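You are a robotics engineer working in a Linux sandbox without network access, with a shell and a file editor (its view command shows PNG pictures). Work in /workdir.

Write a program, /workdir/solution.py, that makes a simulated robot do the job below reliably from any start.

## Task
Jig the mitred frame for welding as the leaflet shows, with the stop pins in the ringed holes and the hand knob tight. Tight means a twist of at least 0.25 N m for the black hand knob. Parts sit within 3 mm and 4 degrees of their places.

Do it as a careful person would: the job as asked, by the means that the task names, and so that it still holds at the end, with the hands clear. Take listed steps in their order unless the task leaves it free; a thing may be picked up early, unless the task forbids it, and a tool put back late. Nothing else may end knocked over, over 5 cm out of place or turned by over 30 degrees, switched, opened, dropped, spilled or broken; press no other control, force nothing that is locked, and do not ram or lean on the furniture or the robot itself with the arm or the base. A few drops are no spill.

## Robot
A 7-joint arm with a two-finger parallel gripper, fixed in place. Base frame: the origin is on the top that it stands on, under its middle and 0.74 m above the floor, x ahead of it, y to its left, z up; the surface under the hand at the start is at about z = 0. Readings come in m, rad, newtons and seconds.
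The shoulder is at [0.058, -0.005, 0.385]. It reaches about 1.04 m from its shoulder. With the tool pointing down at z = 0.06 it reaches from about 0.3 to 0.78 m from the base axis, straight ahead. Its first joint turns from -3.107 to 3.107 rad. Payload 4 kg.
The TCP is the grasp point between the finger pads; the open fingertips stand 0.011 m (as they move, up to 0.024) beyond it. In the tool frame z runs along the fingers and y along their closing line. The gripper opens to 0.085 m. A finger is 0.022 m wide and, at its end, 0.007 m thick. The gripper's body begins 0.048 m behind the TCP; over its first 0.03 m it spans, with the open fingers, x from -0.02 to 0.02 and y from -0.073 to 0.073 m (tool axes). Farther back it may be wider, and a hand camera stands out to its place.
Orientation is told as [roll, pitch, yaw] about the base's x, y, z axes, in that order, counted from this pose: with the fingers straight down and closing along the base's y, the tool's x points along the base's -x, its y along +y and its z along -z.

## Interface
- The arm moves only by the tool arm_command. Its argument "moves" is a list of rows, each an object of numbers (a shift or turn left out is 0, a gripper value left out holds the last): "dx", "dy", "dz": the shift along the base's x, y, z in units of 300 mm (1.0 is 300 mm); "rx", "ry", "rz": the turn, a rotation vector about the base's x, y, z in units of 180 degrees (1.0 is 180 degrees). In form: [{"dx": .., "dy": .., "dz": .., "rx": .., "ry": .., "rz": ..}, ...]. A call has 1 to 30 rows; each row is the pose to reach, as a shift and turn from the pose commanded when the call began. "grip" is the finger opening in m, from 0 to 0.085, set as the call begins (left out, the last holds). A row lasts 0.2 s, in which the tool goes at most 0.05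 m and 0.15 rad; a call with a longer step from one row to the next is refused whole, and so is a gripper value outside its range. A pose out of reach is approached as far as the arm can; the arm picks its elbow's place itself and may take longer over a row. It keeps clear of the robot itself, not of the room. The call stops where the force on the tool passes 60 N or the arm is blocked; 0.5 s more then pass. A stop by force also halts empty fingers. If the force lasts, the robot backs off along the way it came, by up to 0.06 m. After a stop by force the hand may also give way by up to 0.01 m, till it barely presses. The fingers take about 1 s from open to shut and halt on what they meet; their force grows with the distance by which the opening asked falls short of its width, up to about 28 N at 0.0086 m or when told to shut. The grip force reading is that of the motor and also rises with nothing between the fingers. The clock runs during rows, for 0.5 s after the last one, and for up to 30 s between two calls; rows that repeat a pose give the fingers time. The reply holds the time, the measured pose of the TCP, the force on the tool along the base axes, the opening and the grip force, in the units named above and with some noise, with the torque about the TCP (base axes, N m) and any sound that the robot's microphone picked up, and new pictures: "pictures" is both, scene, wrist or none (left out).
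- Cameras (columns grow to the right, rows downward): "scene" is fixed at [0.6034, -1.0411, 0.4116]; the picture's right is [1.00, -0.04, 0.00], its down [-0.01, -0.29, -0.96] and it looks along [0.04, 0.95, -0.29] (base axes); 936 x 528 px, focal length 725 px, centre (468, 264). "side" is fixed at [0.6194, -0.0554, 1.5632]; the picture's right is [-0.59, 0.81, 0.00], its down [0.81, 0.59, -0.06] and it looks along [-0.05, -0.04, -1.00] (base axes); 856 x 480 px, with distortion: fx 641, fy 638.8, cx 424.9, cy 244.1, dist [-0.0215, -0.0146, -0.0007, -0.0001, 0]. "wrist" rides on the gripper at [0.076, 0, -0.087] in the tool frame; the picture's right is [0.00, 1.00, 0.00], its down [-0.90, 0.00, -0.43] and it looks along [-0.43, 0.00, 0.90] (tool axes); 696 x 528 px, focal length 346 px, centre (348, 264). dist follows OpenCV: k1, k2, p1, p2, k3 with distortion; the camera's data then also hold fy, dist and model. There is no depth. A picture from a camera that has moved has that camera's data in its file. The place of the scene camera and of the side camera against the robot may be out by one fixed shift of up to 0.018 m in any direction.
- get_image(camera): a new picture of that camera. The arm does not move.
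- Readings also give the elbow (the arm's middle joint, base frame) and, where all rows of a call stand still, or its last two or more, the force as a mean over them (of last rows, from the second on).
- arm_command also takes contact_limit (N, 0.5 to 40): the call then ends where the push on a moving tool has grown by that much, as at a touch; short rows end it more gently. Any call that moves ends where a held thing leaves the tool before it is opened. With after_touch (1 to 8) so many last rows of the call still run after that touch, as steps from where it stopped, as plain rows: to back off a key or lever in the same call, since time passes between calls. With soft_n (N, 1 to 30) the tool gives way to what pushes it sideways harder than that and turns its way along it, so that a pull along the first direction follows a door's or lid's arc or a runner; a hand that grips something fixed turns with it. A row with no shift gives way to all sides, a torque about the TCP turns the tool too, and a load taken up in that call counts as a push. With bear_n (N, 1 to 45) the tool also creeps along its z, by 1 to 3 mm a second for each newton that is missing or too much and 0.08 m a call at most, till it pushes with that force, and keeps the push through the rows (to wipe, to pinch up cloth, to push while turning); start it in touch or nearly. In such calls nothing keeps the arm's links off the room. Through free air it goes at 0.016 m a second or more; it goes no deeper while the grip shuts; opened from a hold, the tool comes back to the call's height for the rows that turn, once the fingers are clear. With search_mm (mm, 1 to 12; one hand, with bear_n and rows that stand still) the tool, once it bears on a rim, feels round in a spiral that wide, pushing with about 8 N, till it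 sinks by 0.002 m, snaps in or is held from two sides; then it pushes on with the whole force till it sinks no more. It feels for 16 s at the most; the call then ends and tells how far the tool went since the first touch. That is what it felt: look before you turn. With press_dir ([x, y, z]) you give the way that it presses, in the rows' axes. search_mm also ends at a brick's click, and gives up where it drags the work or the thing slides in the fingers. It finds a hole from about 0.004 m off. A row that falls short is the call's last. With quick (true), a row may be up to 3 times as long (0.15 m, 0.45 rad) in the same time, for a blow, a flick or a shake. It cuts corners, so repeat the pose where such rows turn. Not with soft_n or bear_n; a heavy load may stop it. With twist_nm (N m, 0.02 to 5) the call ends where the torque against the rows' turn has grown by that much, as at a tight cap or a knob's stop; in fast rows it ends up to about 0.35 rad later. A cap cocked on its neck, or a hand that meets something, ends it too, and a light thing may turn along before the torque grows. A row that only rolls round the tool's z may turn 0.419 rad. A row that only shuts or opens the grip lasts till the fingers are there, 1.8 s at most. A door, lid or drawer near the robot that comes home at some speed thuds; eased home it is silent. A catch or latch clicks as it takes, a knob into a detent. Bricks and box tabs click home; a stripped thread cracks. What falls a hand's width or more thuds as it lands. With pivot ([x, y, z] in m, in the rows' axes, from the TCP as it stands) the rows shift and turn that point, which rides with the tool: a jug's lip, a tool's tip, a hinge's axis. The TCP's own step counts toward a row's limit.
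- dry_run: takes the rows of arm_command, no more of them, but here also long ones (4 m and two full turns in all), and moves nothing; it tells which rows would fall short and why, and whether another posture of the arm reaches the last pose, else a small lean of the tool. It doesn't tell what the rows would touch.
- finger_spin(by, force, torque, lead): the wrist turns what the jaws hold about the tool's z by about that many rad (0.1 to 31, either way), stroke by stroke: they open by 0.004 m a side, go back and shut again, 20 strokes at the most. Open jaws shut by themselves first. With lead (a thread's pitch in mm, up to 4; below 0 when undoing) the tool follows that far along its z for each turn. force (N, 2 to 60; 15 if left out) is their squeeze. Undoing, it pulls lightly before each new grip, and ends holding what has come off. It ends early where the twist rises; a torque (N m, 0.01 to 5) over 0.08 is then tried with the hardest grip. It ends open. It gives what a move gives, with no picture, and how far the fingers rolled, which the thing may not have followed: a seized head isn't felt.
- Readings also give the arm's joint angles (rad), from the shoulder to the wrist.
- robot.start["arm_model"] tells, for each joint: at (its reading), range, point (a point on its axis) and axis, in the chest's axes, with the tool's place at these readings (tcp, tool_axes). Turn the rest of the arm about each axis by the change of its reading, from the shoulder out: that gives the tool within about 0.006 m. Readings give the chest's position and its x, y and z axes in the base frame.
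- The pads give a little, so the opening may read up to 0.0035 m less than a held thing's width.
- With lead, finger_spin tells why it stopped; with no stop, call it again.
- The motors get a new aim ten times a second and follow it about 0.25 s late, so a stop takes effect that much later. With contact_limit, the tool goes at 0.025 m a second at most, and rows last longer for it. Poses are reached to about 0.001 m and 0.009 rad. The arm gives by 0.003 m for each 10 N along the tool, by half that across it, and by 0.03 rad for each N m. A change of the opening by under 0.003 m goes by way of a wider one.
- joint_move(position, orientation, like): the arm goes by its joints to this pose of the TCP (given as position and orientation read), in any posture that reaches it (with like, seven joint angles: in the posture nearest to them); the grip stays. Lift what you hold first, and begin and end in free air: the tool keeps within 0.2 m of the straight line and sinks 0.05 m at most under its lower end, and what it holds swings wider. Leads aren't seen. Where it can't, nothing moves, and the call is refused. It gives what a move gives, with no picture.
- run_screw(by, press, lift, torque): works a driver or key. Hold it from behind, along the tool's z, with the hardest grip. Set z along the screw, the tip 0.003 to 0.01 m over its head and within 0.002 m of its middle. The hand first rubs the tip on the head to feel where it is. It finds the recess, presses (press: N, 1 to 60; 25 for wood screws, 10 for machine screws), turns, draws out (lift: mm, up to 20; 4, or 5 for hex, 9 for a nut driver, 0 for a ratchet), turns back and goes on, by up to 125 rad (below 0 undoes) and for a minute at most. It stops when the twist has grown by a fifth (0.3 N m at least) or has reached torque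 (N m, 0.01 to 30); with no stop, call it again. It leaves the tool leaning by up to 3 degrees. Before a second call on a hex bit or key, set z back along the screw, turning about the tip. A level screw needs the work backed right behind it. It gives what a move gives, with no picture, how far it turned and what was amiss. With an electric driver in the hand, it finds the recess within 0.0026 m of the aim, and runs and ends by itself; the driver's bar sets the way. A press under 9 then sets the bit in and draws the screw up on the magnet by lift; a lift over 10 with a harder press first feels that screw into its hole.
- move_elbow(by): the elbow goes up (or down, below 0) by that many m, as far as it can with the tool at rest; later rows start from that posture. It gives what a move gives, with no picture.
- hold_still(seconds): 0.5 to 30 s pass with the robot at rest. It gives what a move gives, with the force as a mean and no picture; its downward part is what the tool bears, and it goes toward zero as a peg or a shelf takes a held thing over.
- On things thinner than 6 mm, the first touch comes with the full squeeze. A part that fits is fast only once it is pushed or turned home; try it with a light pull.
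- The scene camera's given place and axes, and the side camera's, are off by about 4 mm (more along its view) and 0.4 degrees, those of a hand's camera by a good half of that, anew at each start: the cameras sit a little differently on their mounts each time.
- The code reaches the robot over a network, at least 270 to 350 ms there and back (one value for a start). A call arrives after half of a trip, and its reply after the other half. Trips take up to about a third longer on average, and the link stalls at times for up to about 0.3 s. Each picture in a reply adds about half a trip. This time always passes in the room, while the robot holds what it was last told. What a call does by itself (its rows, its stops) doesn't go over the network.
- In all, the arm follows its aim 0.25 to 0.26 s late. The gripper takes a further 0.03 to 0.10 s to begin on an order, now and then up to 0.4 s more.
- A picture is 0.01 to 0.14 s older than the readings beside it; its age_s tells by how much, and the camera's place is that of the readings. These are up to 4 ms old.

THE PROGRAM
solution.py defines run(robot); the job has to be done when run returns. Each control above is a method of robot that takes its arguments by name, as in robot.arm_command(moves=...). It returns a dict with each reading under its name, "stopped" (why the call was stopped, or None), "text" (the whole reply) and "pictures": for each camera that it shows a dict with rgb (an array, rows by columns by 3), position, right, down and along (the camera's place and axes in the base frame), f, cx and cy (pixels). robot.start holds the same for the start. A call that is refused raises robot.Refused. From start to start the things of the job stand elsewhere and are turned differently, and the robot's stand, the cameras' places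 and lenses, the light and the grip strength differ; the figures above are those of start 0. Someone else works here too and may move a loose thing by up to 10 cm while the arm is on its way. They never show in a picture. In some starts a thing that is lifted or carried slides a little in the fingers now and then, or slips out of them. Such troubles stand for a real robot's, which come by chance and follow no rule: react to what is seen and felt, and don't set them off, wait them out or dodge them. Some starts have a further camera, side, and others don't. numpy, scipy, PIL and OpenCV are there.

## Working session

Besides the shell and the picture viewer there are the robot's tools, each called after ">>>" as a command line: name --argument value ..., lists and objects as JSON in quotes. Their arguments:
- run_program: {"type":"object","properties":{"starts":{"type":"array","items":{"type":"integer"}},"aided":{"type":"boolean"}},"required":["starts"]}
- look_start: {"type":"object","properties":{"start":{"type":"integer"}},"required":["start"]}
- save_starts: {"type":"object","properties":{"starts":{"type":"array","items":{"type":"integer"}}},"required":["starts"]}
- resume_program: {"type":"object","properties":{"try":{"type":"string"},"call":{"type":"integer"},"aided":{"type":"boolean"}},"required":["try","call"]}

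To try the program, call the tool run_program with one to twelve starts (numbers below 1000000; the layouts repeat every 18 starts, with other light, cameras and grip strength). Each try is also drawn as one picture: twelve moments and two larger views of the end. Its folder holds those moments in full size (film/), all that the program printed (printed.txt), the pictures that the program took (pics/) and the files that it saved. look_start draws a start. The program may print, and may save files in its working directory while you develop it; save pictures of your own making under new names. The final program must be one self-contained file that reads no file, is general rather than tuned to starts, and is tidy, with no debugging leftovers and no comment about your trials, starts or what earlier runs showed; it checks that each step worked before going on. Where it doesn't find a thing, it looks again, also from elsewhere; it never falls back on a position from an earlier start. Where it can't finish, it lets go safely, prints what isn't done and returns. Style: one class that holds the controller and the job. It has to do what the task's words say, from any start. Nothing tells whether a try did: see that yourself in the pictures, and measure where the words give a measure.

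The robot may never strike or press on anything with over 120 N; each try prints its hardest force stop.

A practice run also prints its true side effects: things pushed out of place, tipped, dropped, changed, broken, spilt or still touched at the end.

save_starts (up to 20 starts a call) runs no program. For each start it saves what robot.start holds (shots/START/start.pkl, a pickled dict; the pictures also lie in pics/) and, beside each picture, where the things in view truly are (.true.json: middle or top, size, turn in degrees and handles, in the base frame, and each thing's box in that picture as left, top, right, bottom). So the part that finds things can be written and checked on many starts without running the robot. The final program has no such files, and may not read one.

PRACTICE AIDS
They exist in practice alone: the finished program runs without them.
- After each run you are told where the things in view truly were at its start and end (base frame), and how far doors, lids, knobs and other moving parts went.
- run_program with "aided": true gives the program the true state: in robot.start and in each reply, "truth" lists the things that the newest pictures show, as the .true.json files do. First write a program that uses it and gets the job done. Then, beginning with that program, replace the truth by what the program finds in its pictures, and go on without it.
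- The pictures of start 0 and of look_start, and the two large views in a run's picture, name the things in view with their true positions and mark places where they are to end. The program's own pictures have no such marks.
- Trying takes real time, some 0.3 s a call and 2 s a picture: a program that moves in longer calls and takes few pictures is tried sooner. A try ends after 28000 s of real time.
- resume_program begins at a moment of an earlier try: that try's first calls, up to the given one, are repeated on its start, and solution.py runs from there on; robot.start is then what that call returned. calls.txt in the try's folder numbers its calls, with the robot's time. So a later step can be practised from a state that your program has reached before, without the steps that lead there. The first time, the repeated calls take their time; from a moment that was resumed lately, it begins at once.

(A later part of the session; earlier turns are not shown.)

>>> run_program --starts '[310,315,318,319,321,323,306,308,311,313,316,320]'

```text
start 310: the program ran to its end; ended at 978 s after 416 calls; force stops 0; side effects: none; picture: runs/033_start310/film.png
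truly, at the start (base frame, m): stop pin middle [0.565, 0.502, 0.03], turned -23.0 degrees; stop pin middle [0.354, 0.729, 0.03], turned -151.0 degrees; stop pin middle [0.491, 0.234, 0.03], turned -106.0 degrees; stop pin middle [0.229, 0.469, 0.03], turned -19.0 degrees; stop pin middle [0.28, 0.486, 0.03], turned -144.0 degrees; stop pin middle [0.474, 0.442, 0.03], turned 111.0 degrees; long mitred tube middle [0.305, -0.08, 0.013], turned -3.0 degrees; long mitred tube middle [0.205, -0.21, 0.013], turned 157.0 degrees; short mitred tube middle [0.256, 0.072, 0.013], turned 164.0 degrees; short mitred tube middle [0.369, -0.013, 0.013], turned 1.0 degrees; red clamp bridge middle [0.25, 0.63, 0.017], turned -90.0 degrees; black hand knob middle [0.122, 0.365, 0.014], turned 144.0 degrees; fixture leaflet middle [0.642, 0.231, 0.133], turned -92.0 degrees
truly, at the end (base frame, m): stop pin middle [0.325, 0.13, 0.052], turned -40.0 degrees; stop pin middle [0.225, 0.179, 0.052], turned -56.0 degrees; stop pin middle [0.325, 0.43, 0.052], turned -71.0 degrees; stop pin middle [0.425, 0.38, 0.052], turned -43.0 degrees; stop pin middle [0.426, 0.18, 0.052], turned 172.0 degrees; stop pin middle [0.225, 0.38, 0.052], turned 148.0 degrees; long mitred tube middle [0.25, 0.28, 0.055], turned 90.0 degrees; long mitred tube middle [0.4, 0.279, 0.055], turned -90.0 degrees; short mitred tube middle [0.325, 0.155, 0.055], turned 180.0 degrees; short mitred tube middle [0.327, 0.405, 0.055], turned 0.0 degrees; red clamp bridge middle [0.325, 0.279, 0.072], turned -180.0 degrees; black hand knob middle [0.325, 0.28, 0.091], turned 26.0 degrees; fixture leaflet middle [0.642, 0.231, 0.133], turned -92.0 degrees
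The frame is jigged and the knob is tight.

start 315: the program ran to its end; ended at 1099 s after 502 calls; force stops 0; side effects: none; picture: runs/033_start315/film.png
truly, at the start (base frame, m): stop pin middle [0.38, 0.347, 0.03], turned 93.0 degrees; stop pin middle [0.36, 0.42, 0.03], turned 156.0 degrees; stop pin middle [0.511, 0.184, 0.03], turned 156.0 degrees; stop pin middle [0.239, 0.345, 0.034], turned -45.0 degrees; stop pin middle [0.326, 0.289, 0.03], turned -124.0 degrees; stop pin middle [0.269, 0.427, 0.03], turned -134.0 degrees; long mitred tube middle [0.634, -0.173, 0.013], turned 46.0 degrees; long mitred tube middle [0.753, -0.187, 0.013], turned -133.0 degrees; short mitred tube middle [0.521, -0.105, 0.013], turned 58.0 degrees; short mitred tube middle [0.533, -0.199, 0.013], turned 41.0 degrees; red clamp bridge middle [0.085, 0.269, 0.017], turned -45.0 degrees; black hand knob middle [0.179, 0.07, 0.014], turned 69.0 degrees
truly, at the end (base frame, m): stop pin middle [0.386, 0.216, 0.052], turned 61.0 degrees; stop pin middle [0.279, 0.18, 0.052], turned 140.0 degrees; stop pin middle [0.491, -0.032, 0.052], turned 141.0 degrees; stop pin middle [0.385, -0.067, 0.052], turned -128.0 degrees; stop pin middle [0.527, 0.075, 0.052], turned 107.0 degrees; stop pin middle [0.243, 0.074, 0.052], turned -168.0 degrees; long mitred tube middle [0.439, 0.127, 0.055], turned -45.0 degrees; long mitred tube middle [0.332, 0.022, 0.055], turned 135.0 degrees; short mitred tube middle [0.474, -0.013, 0.055], turned -135.0 degrees; short mitred tube middle [0.298, 0.164, 0.055], turned 45.0 degrees; red clamp bridge middle [0.386, 0.074, 0.072], turned -135.0 degrees; black hand knob middle [0.385, 0.074, 0.091], turned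 25.0 degrees; fixture leaflet middle [0.656, 0.27, 0.133], turned -42.0 degrees
The frame is jigged and the knob is tight.

start 318: the program ran to its end; ended at 1039 s after 489 calls; force stops 0; side effects: none; picture: runs/033_start318/film.png
truly, at the start (base frame, m): stop pin middle [0.522, 0.005, 0.03], turned -89.0 degrees; stop pin middle [0.49, -0.343, 0.03], turned 177.0 degrees; stop pin middle [0.504, -0.066, 0.03], turned -176.0 degrees; stop pin middle [0.319, 0.119, 0.03], turned -173.0 degrees; stop pin middle [0.483, -0.195, 0.03], turned -14.0 degrees; stop pin middle [0.271, -0.094, 0.03], turned -114.0 degrees; long mitred tube middle [0.202, -0.684, 0.013], turned 0.0 degrees; long mitred tube middle [0.299, -0.798, 0.013], turned 31.0 degrees; short mitred tube middle [0.24, -0.59, 0.013], turned -11.0 degrees; short mitred tube middle [0.102, -0.453, 0.013], turned -52.0 degrees; red clamp bridge middle [0.25, 0.03, 0.017], turned -90.0 degrees; black hand knob middle [0.465, 0.142, 0.014], turned -44.0 degrees; fixture leaflet middle [0.644, -0.431, 0.133], turned -86.0 degrees
truly, at the end (base frame, m): stop pin middle [0.325, -0.17, 0.052], turned -115.0 degrees; stop pin middle [0.224, -0.42, 0.052], turned 153.0 degrees; stop pin middle [0.425, -0.22, 0.052], turned 176.0 degrees; stop pin middle [0.225, -0.22, 0.052], turned 121.0 degrees; stop pin middle [0.425, -0.42, 0.052], turned -33.0 degrees; stop pin middle [0.325, -0.471, 0.052], turned -151.0 degrees; long mitred tube middle [0.4, -0.321, 0.055], turned -90.0 degrees; long mitred tube middle [0.25, -0.321, 0.055], turned 90.0 degrees; short mitred tube middle [0.325, -0.197, 0.055], turned 0.0 degrees; short mitred tube middle [0.325, -0.445,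 0.055], turned 180.0 degrees; red clamp bridge middle [0.324, -0.32, 0.072], turned -180.0 degrees; black hand knob middle [0.325, -0.32, 0.091], turned -99.0 degrees; fixture leaflet middle [0.644, -0.431, 0.133], turned -86.0 degrees
The frame is jigged and the knob is tight.

start 319: the program ran to its end; ended at 1325 s after 570 calls; force stops 0; side effects: none; picture: runs/033_start319/film.png
truly, at the start (base frame, m): stop pin middle [0.267, 0.239, 0.034], turned -45.0 degrees; stop pin middle [0.382, 0.135, 0.03], turned 13.0 degrees; stop pin middle [0.228, 0.307, 0.03], turned 57.0 degrees; stop pin middle [0.477, 0.385, 0.03], turned -162.0 degrees; stop pin middle [0.31, -0.113, 0.03], turned -28.0 degrees; stop pin middle [0.432, 0.288, 0.03], turned 91.0 degrees; long mitred tube middle [0.719, -0.296, 0.013], turned 46.0 degrees; long mitred tube middle [0.868, -0.308, 0.013], turned -156.0 degrees; short mitred tube middle [0.65, -0.161, 0.013], turned 25.0 degrees; short mitred tube middle [0.691, -0.251, 0.013], turned 39.0 degrees; red clamp bridge middle [0.191, 0.163, 0.017], turned -45.0 degrees; black hand knob middle [0.349, -0.164, 0.014], turned 0.0 degrees; fixture leaflet middle [0.735, 0.081, 0.133], turned -54.0 degrees
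truly, at the end (base frame, m): stop pin middle [0.598, -0.138, 0.052], turned -122.0 degrees; stop pin middle [0.633, -0.031, 0.052], turned 60.0 degrees; stop pin middle [0.385, 0.074, 0.052], turned 21.0 degrees; stop pin middle [0.492, 0.11, 0.052], turned 174.0 degrees; stop pin middle [0.491, -0.173, 0.052], turned -25.0 degrees; stop pin middle [0.349, -0.032, 0.052], turned -101.0 degrees; long mitred tube middle [0.546, 0.021, 0.055], turned -45.0 degrees; long mitred tube middle [0.439, -0.085, 0.055], turned 135.0 degrees; short mitred tube middle [0.404, 0.056, 0.055], turned 45.0 degrees; short mitred tube middle [0.58, -0.119, 0.055], turned -135.0 degrees; red clamp bridge middle [0.492, -0.032, 0.072], turned 45.0 degrees; black hand knob middle [0.491, -0.032, 0.091], turned 43.0 degrees; fixture leaflet middle [0.735, 0.081, 0.133], turned -54.0 degrees
the pin slipped from the fingers; trying again
The frame is jigged and the knob is tight.

start 321: the program ran to its end; ended at 1003 s after 446 calls; force stops 0; side effects: none; picture: runs/033_start321/film.png
truly, at the start (base frame, m): stop pin middle [0.401, 0.457, 0.03], turned 18.0 degrees; stop pin middle [0.241, 0.493, 0.03], turned 97.0 degrees; stop pin middle [0.337, 0.432, 0.03], turned -23.0 degrees; stop pin middle [0.397, 0.296, 0.03], turned 130.0 degrees; stop pin middle [0.423, 0.232, 0.03], turned -140.0 degrees; stop pin middle [0.244, 0.201, 0.03], turned 169.0 degrees; long mitred tube middle [0.58, -0.236, 0.013], turned 45.0 degrees; long mitred tube middle [0.685, -0.316, 0.013], turned -129.0 degrees; short mitred tube middle [0.542, -0.098, 0.013], turned 29.0 degrees; short mitred tube middle [0.618, -0.122, 0.013], turned 47.0 degrees; red clamp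 bridge middle [0.085, 0.269, 0.017], turned -45.0 degrees; black hand knob middle [0.188, 0.027, 0.014], turned -73.0 degrees; fixture leaflet middle [0.629, 0.285, 0.133], turned -48.0 degrees
truly, at the end (base frame, m): stop pin middle [0.279, 0.18, 0.052], turned 30.0 degrees; stop pin middle [0.244, 0.074, 0.052], turned 55.0 degrees; stop pin middle [0.385, -0.067, 0.052], turned -101.0 degrees; stop pin middle [0.385, 0.216, 0.052], turned 104.0 degrees; stop pin middle [0.492, -0.031, 0.052], turned 175.0 degrees; stop pin middle [0.527, 0.075, 0.052], turned 34.0 degrees; long mitred tube middle [0.438, 0.128, 0.055], turned -45.0 degrees; long mitred tube middle [0.332, 0.022, 0.055], turned 135.0 degrees; short mitred tube middle [0.298, 0.163, 0.055], turned 45.0 degrees; short mitred tube middle [0.474, -0.014, 0.055], turned -135.0 degrees; red clamp bridge middle [0.385, 0.074, 0.072], turned -135.0 degrees; black hand knob middle [0.385, 0.074, 0.091], turned -82.0 degrees; fixture leaflet middle [0.629, 0.285, 0.133], turned -48.0 degrees
The frame is jigged and the knob is tight.

start 323: the program ran to its end; ended at 1058 s after 461 calls; force stops 0; side effects: none; picture: runs/033_start323/film.png
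truly, at the start (base frame, m): stop pin middle [0.26, 0.436, 0.03], turned 104.0 degrees; stop pin middle [0.354, 0.286, 0.03], turned -170.0 degrees; stop pin middle [0.487, 0.197, 0.03], turned -122.0 degrees; stop pin middle [0.101, 0.342, 0.03], turned 107.0 degrees; stop pin middle [0.236, 0.177, 0.03], turned 49.0 degrees; stop pin middle [0.565, 0.143, 0.03], turned 140.0 degrees; long mitred tube middle [0.717, -0.203, 0.013], turned 51.0 degrees; long mitred tube middle [0.793, -0.326, 0.013], turned -117.0 degrees; short mitred tube middle [0.668, -0.052, 0.013], turned 38.0 degrees; short mitred tube middle [0.516, -0.248, 0.013], turned 85.0 degrees; red clamp bridge middle [0.119, 0.229, 0.017], turned -46.0 degrees; black hand knob middle [0.351, 0.419, 0.014], turned 119.0 degrees; fixture leaflet middle [0.628, 0.283, 0.133], turned -46.0 degrees
truly, at the end (base frame, m): stop pin middle [0.279, 0.039, 0.052], turned 43.0 degrees; stop pin middle [0.527, -0.067, 0.052], turned 147.0 degrees; stop pin middle [0.562, 0.039, 0.052], turned -150.0 degrees; stop pin middle [0.314, 0.145, 0.052], turned 53.0 degrees; stop pin middle [0.421, -0.103, 0.052], turned -19.0 degrees; stop pin middle [0.421, 0.181, 0.052], turned 139.0 degrees; long mitred tube middle [0.474, 0.092, 0.055], turned -45.0 degrees; long mitred tube middle [0.368, -0.014, 0.055], turned 135.0 degrees; short mitred tube middle [0.334, 0.127, 0.055], turned 45.0 degrees; short mitred tube middle [0.509, -0.049, 0.055], turned -135.0 degrees; red clamp bridge middle [0.42, 0.038, 0.072], turned -135.0 degrees; black hand knob middle [0.421, 0.039, 0.091], turned 75.0 degrees; fixture leaflet middle [0.628, 0.283, 0.133], turned -46.0 degrees
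the pin slipped from the fingers; trying again
The frame is jigged and the knob is tight.

start 306: the program ran to its end; ended at 1401 s after 668 calls; force stops 0; side effects: none; picture: runs/033_start306/film.png
truly, at the start (base frame, m): stop pin middle [0.236, 0.169, 0.012], turned 139.0 degrees; stop pin middle [0.392, 0.352, 0.03], turned -159.0 degrees; stop pin middle [0.177, 0.33, 0.03], turned -170.0 degrees; stop pin middle [0.388, 0.209, 0.03], turned 148.0 degrees; stop pin middle [0.333, 0.316, 0.03], turned -22.0 degrees; stop pin middle [0.295, 0.138, 0.03], turned -113.0 degrees; long mitred tube middle [0.695, -0.294, 0.013], turned 50.0 degrees; long mitred tube middle [0.874, -0.342, 0.013], turned 67.0 degrees; short mitred tube middle [0.433, -0.244, 0.013], turned 11.0 degrees; short mitred tube middle [0.788, -0.042, 0.013], turned -123.0 degrees; red clamp bridge middle [0.152, 0.195, 0.017], turned -50.0 degrees; black hand knob middle [0.248, 0.07, 0.014], turned -15.0 degrees
truly, at the end (base frame, m): stop pin middle [0.314, 0.004, 0.052], turned 64.0 degrees; stop pin middle [0.456, -0.138, 0.052], turned 138.0 degrees; stop pin middle [0.35, 0.11, 0.052], turned 140.0 degrees; stop pin middle [0.563, -0.102, 0.052], turned 166.0 degrees; stop pin middle [0.457, 0.145, 0.052], turned -45.0 degrees; stop pin middle [0.598, 0.004, 0.052], turned -107.0 degrees; long mitred tube middle [0.509, 0.057, 0.055], turned -45.0 degrees; long mitred tube middle [0.403, -0.049, 0.055], turned 135.0 degrees; short mitred tube middle [0.369, 0.092, 0.055], turned 45.0 degrees; short mitred tube middle [0.544, -0.085, 0.055], turned -135.0 degrees; red clamp bridge middle [0.455, 0.004, 0.072], turned -135.0 degrees; black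 hand knob middle [0.456, 0.004, 0.091], turned 52.0 degrees; fixture leaflet middle [0.627, 0.174, 0.133], turned -43.0 degrees
the long is no longer where it was; trying again
the short slipped from the fingers; trying again
The frame is jigged and the knob is tight.

start 308: the program ran to its end; ended at 1129 s after 523 calls; force stops 0; side effects: none; picture: runs/033_start308/film.png
truly, at the start (base frame, m): stop pin middle [0.351, 0.181, 0.031], turned -34.0 degrees; stop pin middle [0.337, 0.304, 0.03], turned -33.0 degrees; stop pin middle [0.244, 0.081, 0.03], turned 51.0 degrees; stop pin middle [0.513, 0.158, 0.03], turned 132.0 degrees; stop pin middle [0.186, 0.337, 0.03], turned 43.0 degrees; stop pin middle [0.277, 0.398, 0.03], turned -72.0 degrees; long mitred tube middle [0.712, -0.259, 0.013], turned 45.0 degrees; long mitred tube middle [0.864, -0.297, 0.013], turned 6.0 degrees; short mitred tube middle [0.599, 0.073, 0.013], turned -45.0 degrees; short mitred tube middle [0.623, -0.212, 0.013], turned -121.0 degrees; red clamp bridge middle [0.156, 0.198, 0.017], turned -45.0 degrees; black hand knob middle [0.375, -0.139, 0.014], turned 20.0 degrees; marker pen middle [0.375, 0.573, 0.009], turned -60.0 degrees; fixture leaflet middle [0.675, 0.226, 0.133], turned -52.0 degrees
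truly, at the end (base frame, m): stop pin middle [0.456, 0.146, 0.052], turned 30.0 degrees; stop pin middle [0.456, -0.138, 0.052], turned -97.0 degrees; stop pin middle [0.35, 0.109, 0.052], turned 88.0 degrees; stop pin middle [0.598, 0.004, 0.052], turned 100.0 degrees; stop pin middle [0.562, -0.103, 0.052], turned -46.0 degrees; stop pin middle [0.315, 0.003, 0.052], turned -141.0 degrees; long mitred tube middle [0.51, 0.057, 0.055], turned -45.0 degrees; long mitred tube middle [0.404, -0.05, 0.055], turned 135.0 degrees; short mitred tube middle [0.37, 0.092, 0.055], turned 45.0 degrees; short mitred tube middle [0.544, -0.085, 0.055], turned -135.0 degrees; red clamp bridge middle [0.456, 0.003, 0.072], turned -135.0 degrees; black hand knob middle [0.456, 0.004, 0.091], turned 13.0 degrees; fixture leaflet middle [0.675, 0.226, 0.133], turned -52.0 degrees
the long is no longer where it was; trying again
The frame is jigged and the knob is tight.

start 311: the program ran to its end; ended at 1216 s after 530 calls; force stops 0; side effects: none; picture: runs/033_start311/film.png
truly, at the start (base frame, m): stop pin middle [0.25, 0.398, 0.03], turned 121.0 degrees; stop pin middle [0.124, 0.251, 0.03], turned 153.0 degrees; stop pin middle [0.284, 0.472, 0.03], turned 170.0 degrees; stop pin middle [0.152, 0.506, 0.03], turned 158.0 degrees; stop pin middle [0.175, 0.204, 0.013], turned 142.0 degrees; stop pin middle [0.32, 0.372, 0.03], turned -35.0 degrees; long mitred tube middle [0.644, -0.115, 0.013], turned 43.0 degrees; long mitred tube middle [0.692, -0.272, 0.013], turned 68.0 degrees; short mitred tube middle [0.506, -0.03, 0.013], turned 45.0 degrees; short mitred tube middle [0.485, -0.138, 0.013], turned 57.0 degrees; red clamp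 bridge middle [0.014, 0.269, 0.017], turned -45.0 degrees; black hand knob middle [0.006, 0.374, 0.014], turned 87.0 degrees; marker pen middle [0.233, 0.644, 0.009], turned -60.0 degrees
truly, at the end (base frame, m): stop pin middle [0.315, 0.216, 0.052], turned 101.0 degrees; stop pin middle [0.456, 0.075, 0.052], turned 81.0 degrees; stop pin middle [0.314, -0.067, 0.052], turned 80.0 degrees; stop pin middle [0.209, 0.18, 0.052], turned 119.0 degrees; stop pin middle [0.173, 0.074, 0.052], turned 102.0 degrees; stop pin middle [0.421, -0.032, 0.052], turned -88.0 degrees; long mitred tube middle [0.368, 0.128, 0.055], turned -45.0 degrees; long mitred tube middle [0.262, 0.021, 0.055], turned 135.0 degrees; short mitred tube middle [0.226, 0.161, 0.055], turned 45.0 degrees; short mitred tube middle [0.403, -0.013, 0.055], turned -135.0 degrees; red clamp bridge middle [0.314, 0.073, 0.072], turned -135.0 degrees; black hand knob middle [0.315, 0.074, 0.091], turned -8.0 degrees; fixture leaflet middle [0.594, 0.23, 0.133], turned -40.0 degrees
the bridge is no longer where it was; trying again
The frame is jigged and the knob is tight.

start 313: the program ran to its end; ended at 1136 s after 526 calls; force stops 0; side effects: none; picture: runs/033_start313/film.png
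truly, at the start (base frame, m): stop pin middle [0.304, 0.169, 0.012], turned -4.0 degrees; stop pin middle [0.348, 0.122, 0.03], turned 54.0 degrees; stop pin middle [0.429, -0.126, 0.03], turned -88.0 degrees; stop pin middle [0.441, -0.009, 0.03], turned -165.0 degrees; stop pin middle [0.422, -0.216, 0.03], turned 138.0 degrees; stop pin middle [0.48, 0.067, 0.03], turned 130.0 degrees; long mitred tube middle [0.293, -0.63, 0.013], turned 1.0 degrees; long mitred tube middle [0.175, -0.726, 0.013], turned -17.0 degrees; short mitred tube middle [0.3, -0.473, 0.013], turned 14.0 degrees; short mitred tube middle [0.379, -0.583, 0.013], turned -179.0 degrees; red clamp bridge middle [0.2, 0.08, 0.017], turned -90.0 degrees; black hand knob middle [0.172, -0.062, 0.014], turned -37.0 degrees; fixture leaflet middle [0.571, -0.307, 0.133], turned -86.0 degrees
truly, at the end (base frame, m): stop pin middle [0.375, -0.37, 0.052], turned -56.0 degrees; stop pin middle [0.175, -0.17, 0.052], turned -20.0 degrees; stop pin middle [0.174, -0.369, 0.052], turned -124.0 degrees; stop pin middle [0.375, -0.17, 0.052], turned 176.0 degrees; stop pin middle [0.275, -0.42, 0.052], turned 73.0 degrees; stop pin middle [0.275, -0.12, 0.052], turned 99.0 degrees; long mitred tube middle [0.35, -0.27, 0.055], turned -90.0 degrees; long mitred tube middle [0.2, -0.27, 0.055], turned 90.0 degrees; short mitred tube middle [0.276, -0.394, 0.055], turned 180.0 degrees; short mitred tube middle [0.275, -0.144, 0.055], turned 0.0 degrees; red clamp bridge middle [0.275, -0.269, 0.072], turned -180.0 degrees; black hand knob middle [0.275, -0.27, 0.091], turned -128.0 degrees; fixture leaflet middle [0.571, -0.307, 0.133], turned -86.0 degrees
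the short is no longer where it was; trying again
The frame is jigged and the knob is tight.

start 316: the program ran to its end; ended at 1040 s after 467 calls; force stops 0; side effects: none; picture: runs/033_start316/film.png
truly, at the start (base frame, m): stop pin middle [0.235, 0.494, 0.03], turned -126.0 degrees; stop pin middle [0.316, 0.528, 0.03], turned -20.0 degrees; stop pin middle [0.474, 0.238, 0.03], turned -144.0 degrees; stop pin middle [0.181, 0.7, 0.03], turned -19.0 degrees; stop pin middle [0.389, 0.479, 0.03], turned -10.0 degrees; stop pin middle [0.43, 0.769, 0.03], turned -82.0 degrees; long mitred tube middle [0.365, -0.084, 0.013], turned 0.0 degrees; long mitred tube middle [0.338, -0.199, 0.013], turned -9.0 degrees; short mitred tube middle [0.318, 0.036, 0.013], turned 7.0 degrees; short mitred tube middle [0.424, -0.023, 0.013], turned 5.0 degrees; red clamp bridge middle [0.25, 0.63, 0.017], turned -90.0 degrees; black hand knob middle [0.482, 0.614, 0.014], turned -149.0 degrees
truly, at the end (base frame, m): stop pin middle [0.426, 0.379, 0.052], turned -147.0 degrees; stop pin middle [0.425, 0.18, 0.052], turned -57.0 degrees; stop pin middle [0.325, 0.43, 0.052], turned -80.0 degrees; stop pin middle [0.324, 0.13, 0.052], turned -78.0 degrees; stop pin middle [0.225, 0.38, 0.052], turned -18.0 degrees; stop pin middle [0.225, 0.18, 0.052], turned -6.0 degrees; long mitred tube middle [0.25, 0.28, 0.055], turned 90.0 degrees; long mitred tube middle [0.4, 0.28, 0.055], turned -90.0 degrees; short mitred tube middle [0.324, 0.406, 0.055], turned 0.0 degrees; short mitred tube middle [0.324, 0.155, 0.055], turned -180.0 degrees; red clamp bridge middle [0.325, 0.28, 0.072], turned -180.0 degrees; black hand knob middle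 [0.325, 0.28, 0.091], turned 117.0 degrees; fixture leaflet middle [0.647, 0.204, 0.133], turned -91.0 degrees
The frame is jigged and the knob is tight.

start 320: the program ran to its end; ended at 998 s after 462 calls; force stops 0; side effects: none; picture: runs/033_start320/film.png
truly, at the start (base frame, m): stop pin middle [0.348, 0.355, 0.03], turned 142.0 degrees; stop pin middle [0.374, 0.298, 0.03], turned 74.0 degrees; stop pin middle [0.226, -0.056, 0.03], turned -165.0 degrees; stop pin middle [0.431, 0.225, 0.03], turned -4.0 degrees; stop pin middle [0.515, 0.147, 0.03], turned -105.0 degrees; stop pin middle [0.266, 0.375, 0.03], turned -159.0 degrees; long mitred tube middle [0.651, -0.16, 0.013], turned 48.0 degrees; long mitred tube middle [0.759, -0.168, 0.013], turned 37.0 degrees; short mitred tube middle [0.578, -0.059, 0.013], turned 58.0 degrees; short mitred tube middle [0.552, -0.182, 0.013], turned 48.0 degrees; red clamp bridge middle [0.085, 0.269, 0.017], turned -45.0 degrees; black hand knob middle [0.131, 0.437, 0.014], turned -141.0 degrees; fixture leaflet middle [0.649, 0.266, 0.133], turned -46.0 degrees
truly, at the end (base frame, m): stop pin middle [0.385, -0.068, 0.052], turned 75.0 degrees; stop pin middle [0.385, 0.217, 0.052], turned 58.0 degrees; stop pin middle [0.28, 0.18, 0.052], turned -106.0 degrees; stop pin middle [0.527, 0.075, 0.052], turned -32.0 degrees; stop pin middle [0.492, -0.032, 0.052], turned -153.0 degrees; stop pin middle [0.243, 0.074, 0.052], turned 169.0 degrees; long mitred tube middle [0.439, 0.127, 0.055], turned -45.0 degrees; long mitred tube middle [0.332, 0.022, 0.055], turned 135.0 degrees; short mitred tube middle [0.298, 0.163, 0.055], turned 45.0 degrees; short mitred tube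 middle [0.474, -0.014, 0.055], turned -135.0 degrees; red clamp bridge middle [0.385, 0.075, 0.072], turned -135.0 degrees; black hand knob middle [0.385, 0.074, 0.091], turned 145.0 degrees; fixture leaflet middle [0.649, 0.266, 0.133], turned -46.0 degrees
the long slipped from the fingers; trying again
The frame is jigged and the knob is tight.
```

```bash
cd /workdir && cmp solution.py tmp/final_v10.py && echo v10-in-place && cat > tmp/chk2.py <<'E'
import numpy as np
# true end places: pins | longs | shorts | bridge | knob, as x,y,yaw
R={310:("325,130 225,179 325,430 425,380 426,180 225,380","250,280,90 400,279,-90","325,155,180 327,405,0","325,279,-180","325,280"),
315:("386,216 279,180 491,-32 385,-67 527,75 243,74","439,127,-45 332,22,135","474,-13,-135 298,164,45","386,74,-135","385,74"),
318:("325,-170 224,-420 425,-220 225,-220 425,-420 325,-471","400,-321,-90 250,-321,90","325,-197,0 325,-445,180","324,-320,-180","325,-320"),
319:("598,-138 633,-31 385,74 492,110 491,-173 349,-32","546,21,-45 439,-85,135","404,56,45 580,-119,-135","492,-32,45","491,-32"),
321:("279,180 244,74 385,-67 385,216 492,-31 527,75","438,128,-45 332,22,135","298,163,45 474,-14,-135","385,74,-135","385,74"),
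323:("279,39 527,-67 562,39 314,145 421,-103 421,181","474,92,-45 368,-14,135","334,127,45 509,-49,-135","420,38,-135","421,39"),
306:("314,4 456,-138 350,110 563,-102 457,145 598,4","509,57,-45 403,-49,135","369,92,45 544,-85,-135","455,4,-135","456,4"),
308:("456,146 456,-138 350,109 598,4 562,-103 315,3","510,57,-45 404,-50,135","370,92,45 544,-85,-135","456,3,-135","456,4"),
311:("315,216 456,75 314,-67 209,180 173,74 421,-32","368,128,-45 262,21,135","226,161,45 403,-13,-135","314,73,-135","315,74"),
313:("375,-370 175,-170 174,-369 375,-170 275,-420 275,-120","350,-270,-90 200,-270,90","276,-394,180 275,-144,0","275,-269,-180","275,-270"),
316:("426,379 425,180 325,430 324,130 225,380 225,180","250,280,90 400,280,-90","324,406,0 324,155,-180","325,280,-180","325,280"),
320:("385,-68 385,217 280,180 527,75 492,-32 243,74","439,127,-45 332,22,135","298,163,45 474,-14,-135","385,75,-135","385,74")}
H=np.array([(150,0),(-150,0),(100,100),(100,-100),(-100,100),(-100,-100)])
for s,parts in R.items():
    P,L,S,B,K=[np.array([list(map(float,p.split(','))) for p in t.split()]) for t in parts]
    def loc(Q,a): a=np.radians(a); return (Q[:,:2]-K[0])@np.array([[np.cos(a),-np.sin(a)],[np.sin(a),np.cos(a)]])
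    err=lambda Q,T,a: np.linalg.norm(loc(Q,a)[:,None]-np.array(T),axis=-1).min(0).max()
    a=min(range(0,180,45),key=lambda a:err(P,H,a))
    ang=max(abs((q[2]-a-o+90)%180-90) for Q,o in((L,0),(S,90),(B,90)) for q in Q)
    print(s,f'pins {err(P,H,a):.1f} long {err(L,[(0,75),(0,-75)],a):.1f} short {err(S,[(125,0),(-125,0)],a):.1f} bridge {err(B,[(0,0)],a):.1f} mm, angle {ang:.0f}')
E
python3 tmp/chk2.py; for s in 310 315 318 319 321 323 306 308 311 313 316 320; do echo -n "$s: "; grep finger_spin runs/033_start$s/calls.txt | tail -1 | cut -c1-200; done
```

```text
v10-in-place
310 pins 1.0 long 1.0 short 2.0 bridge 1.0 mm, angle 0
315 pins 1.2 long 1.0 short 2.1 bridge 1.0 mm, angle 0
318 pins 1.0 long 1.0 short 2.0 bridge 1.0 mm, angle 0
319 pins 1.2 long 2.0 short 1.5 bridge 1.0 mm, angle 0
321 pins 1.4 long 1.0 short 1.5 bridge 0.0 mm, angle 0
323 pins 0.9 long 0.0 short 1.4 bridge 1.4 mm, angle 0
306 pins 1.1 long 0.0 short 1.4 bridge 1.0 mm, angle 0
308 pins 1.1 long 1.4 short 2.4 bridge 1.0 mm, angle 0
311 pins 1.1 long 1.0 short 1.5 bridge 1.4 mm, angle 0
313 pins 1.4 long 0.0 short 1.4 bridge 1.0 mm, angle 0
316 pins 1.4 long 0.0 short 1.4 bridge 0.0 mm, angle 0
320 pins 1.6 long 1.0 short 1.5 bridge 1.0 mm, angle 0
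310: 411 969.7 s finger_spin
315: 496 1089.2 s finger_spin
318: 483 1029.4 s finger_spin
319: 564 1315.5 s finger_spin
321: 440 994.2 s finger_spin
323: 455 1048.6 s finger_spin
306: 662 1391.3 s finger_spin
308: 517 1119.8 s finger_spin
311: 524 1207.0 s finger_spin
313: 520 1127.0 s finger_spin
316: 462 1032.5 s finger_spin
320: 456 988.8 s finger_spin
```

View /workdir/runs/033_start306/film.png

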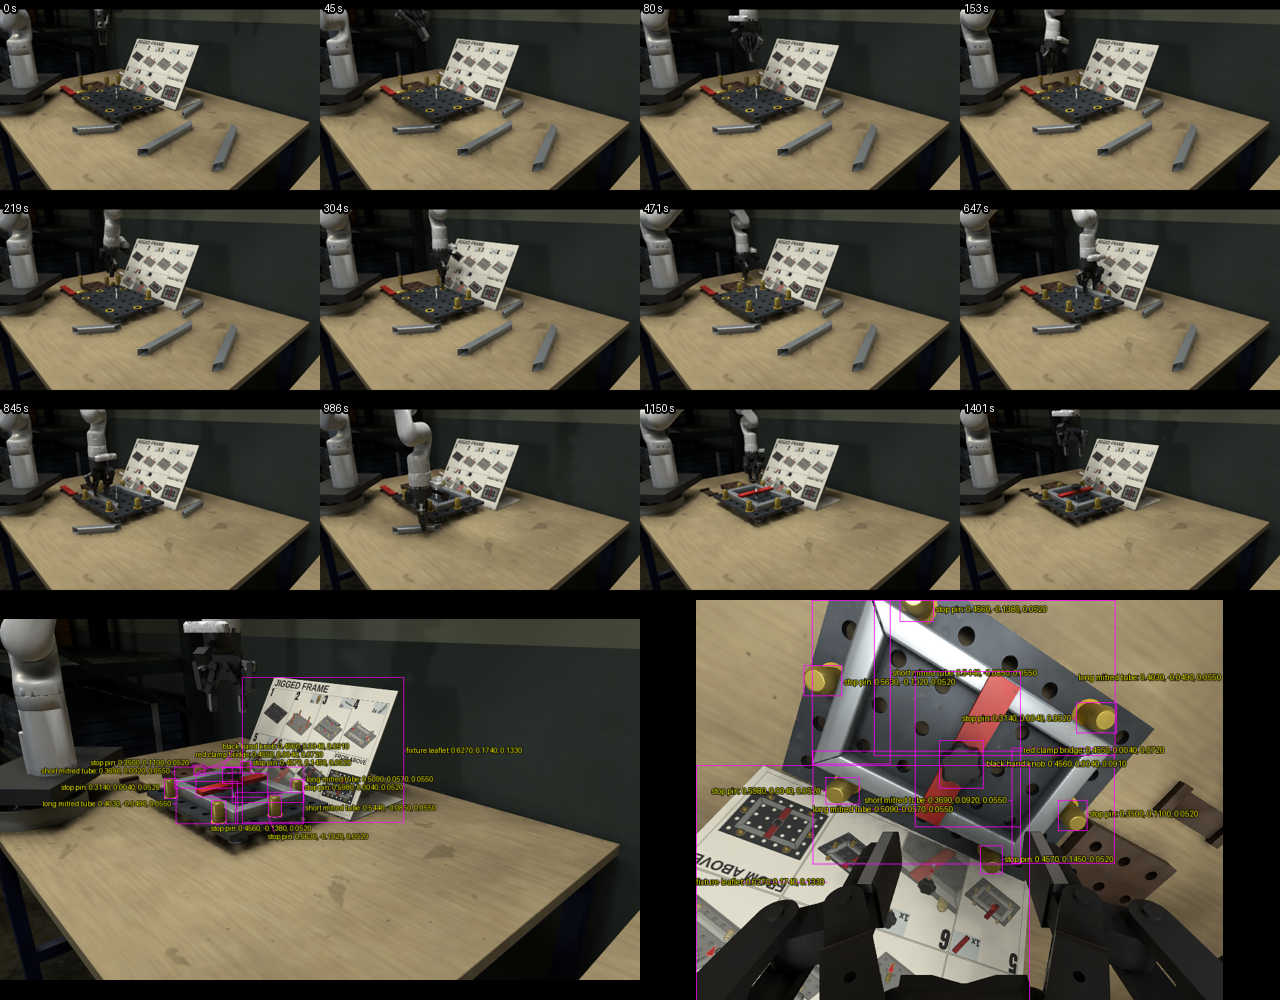

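```bash
cd /workdir && cmp solution.py tmp/final_v10.py && echo same && python3 -c "import ast;t=ast.parse(open('solution.py').read());print([ (type(n).__name__,n.name) for n in t.body if isinstance(n,(ast.ClassDef,))], any(isinstance(n,ast.FunctionDef) and n.name=='run' for n in t.body))" && wc -l solution.py && grep -nE "open\(|truth|pickle|imwrite|\.save\(" solution.py; ls runs | tail -14
```

```text
same
[('ClassDef', 'Trouble'), ('ClassDef', 'FrameJigger')] True
1911 solution.py
032_start141
032_start143
033_start306
033_start308
033_start310
033_start311
033_start313
033_start315
033_start316
033_start318
033_start319
033_start320
033_start321
033_start323
```

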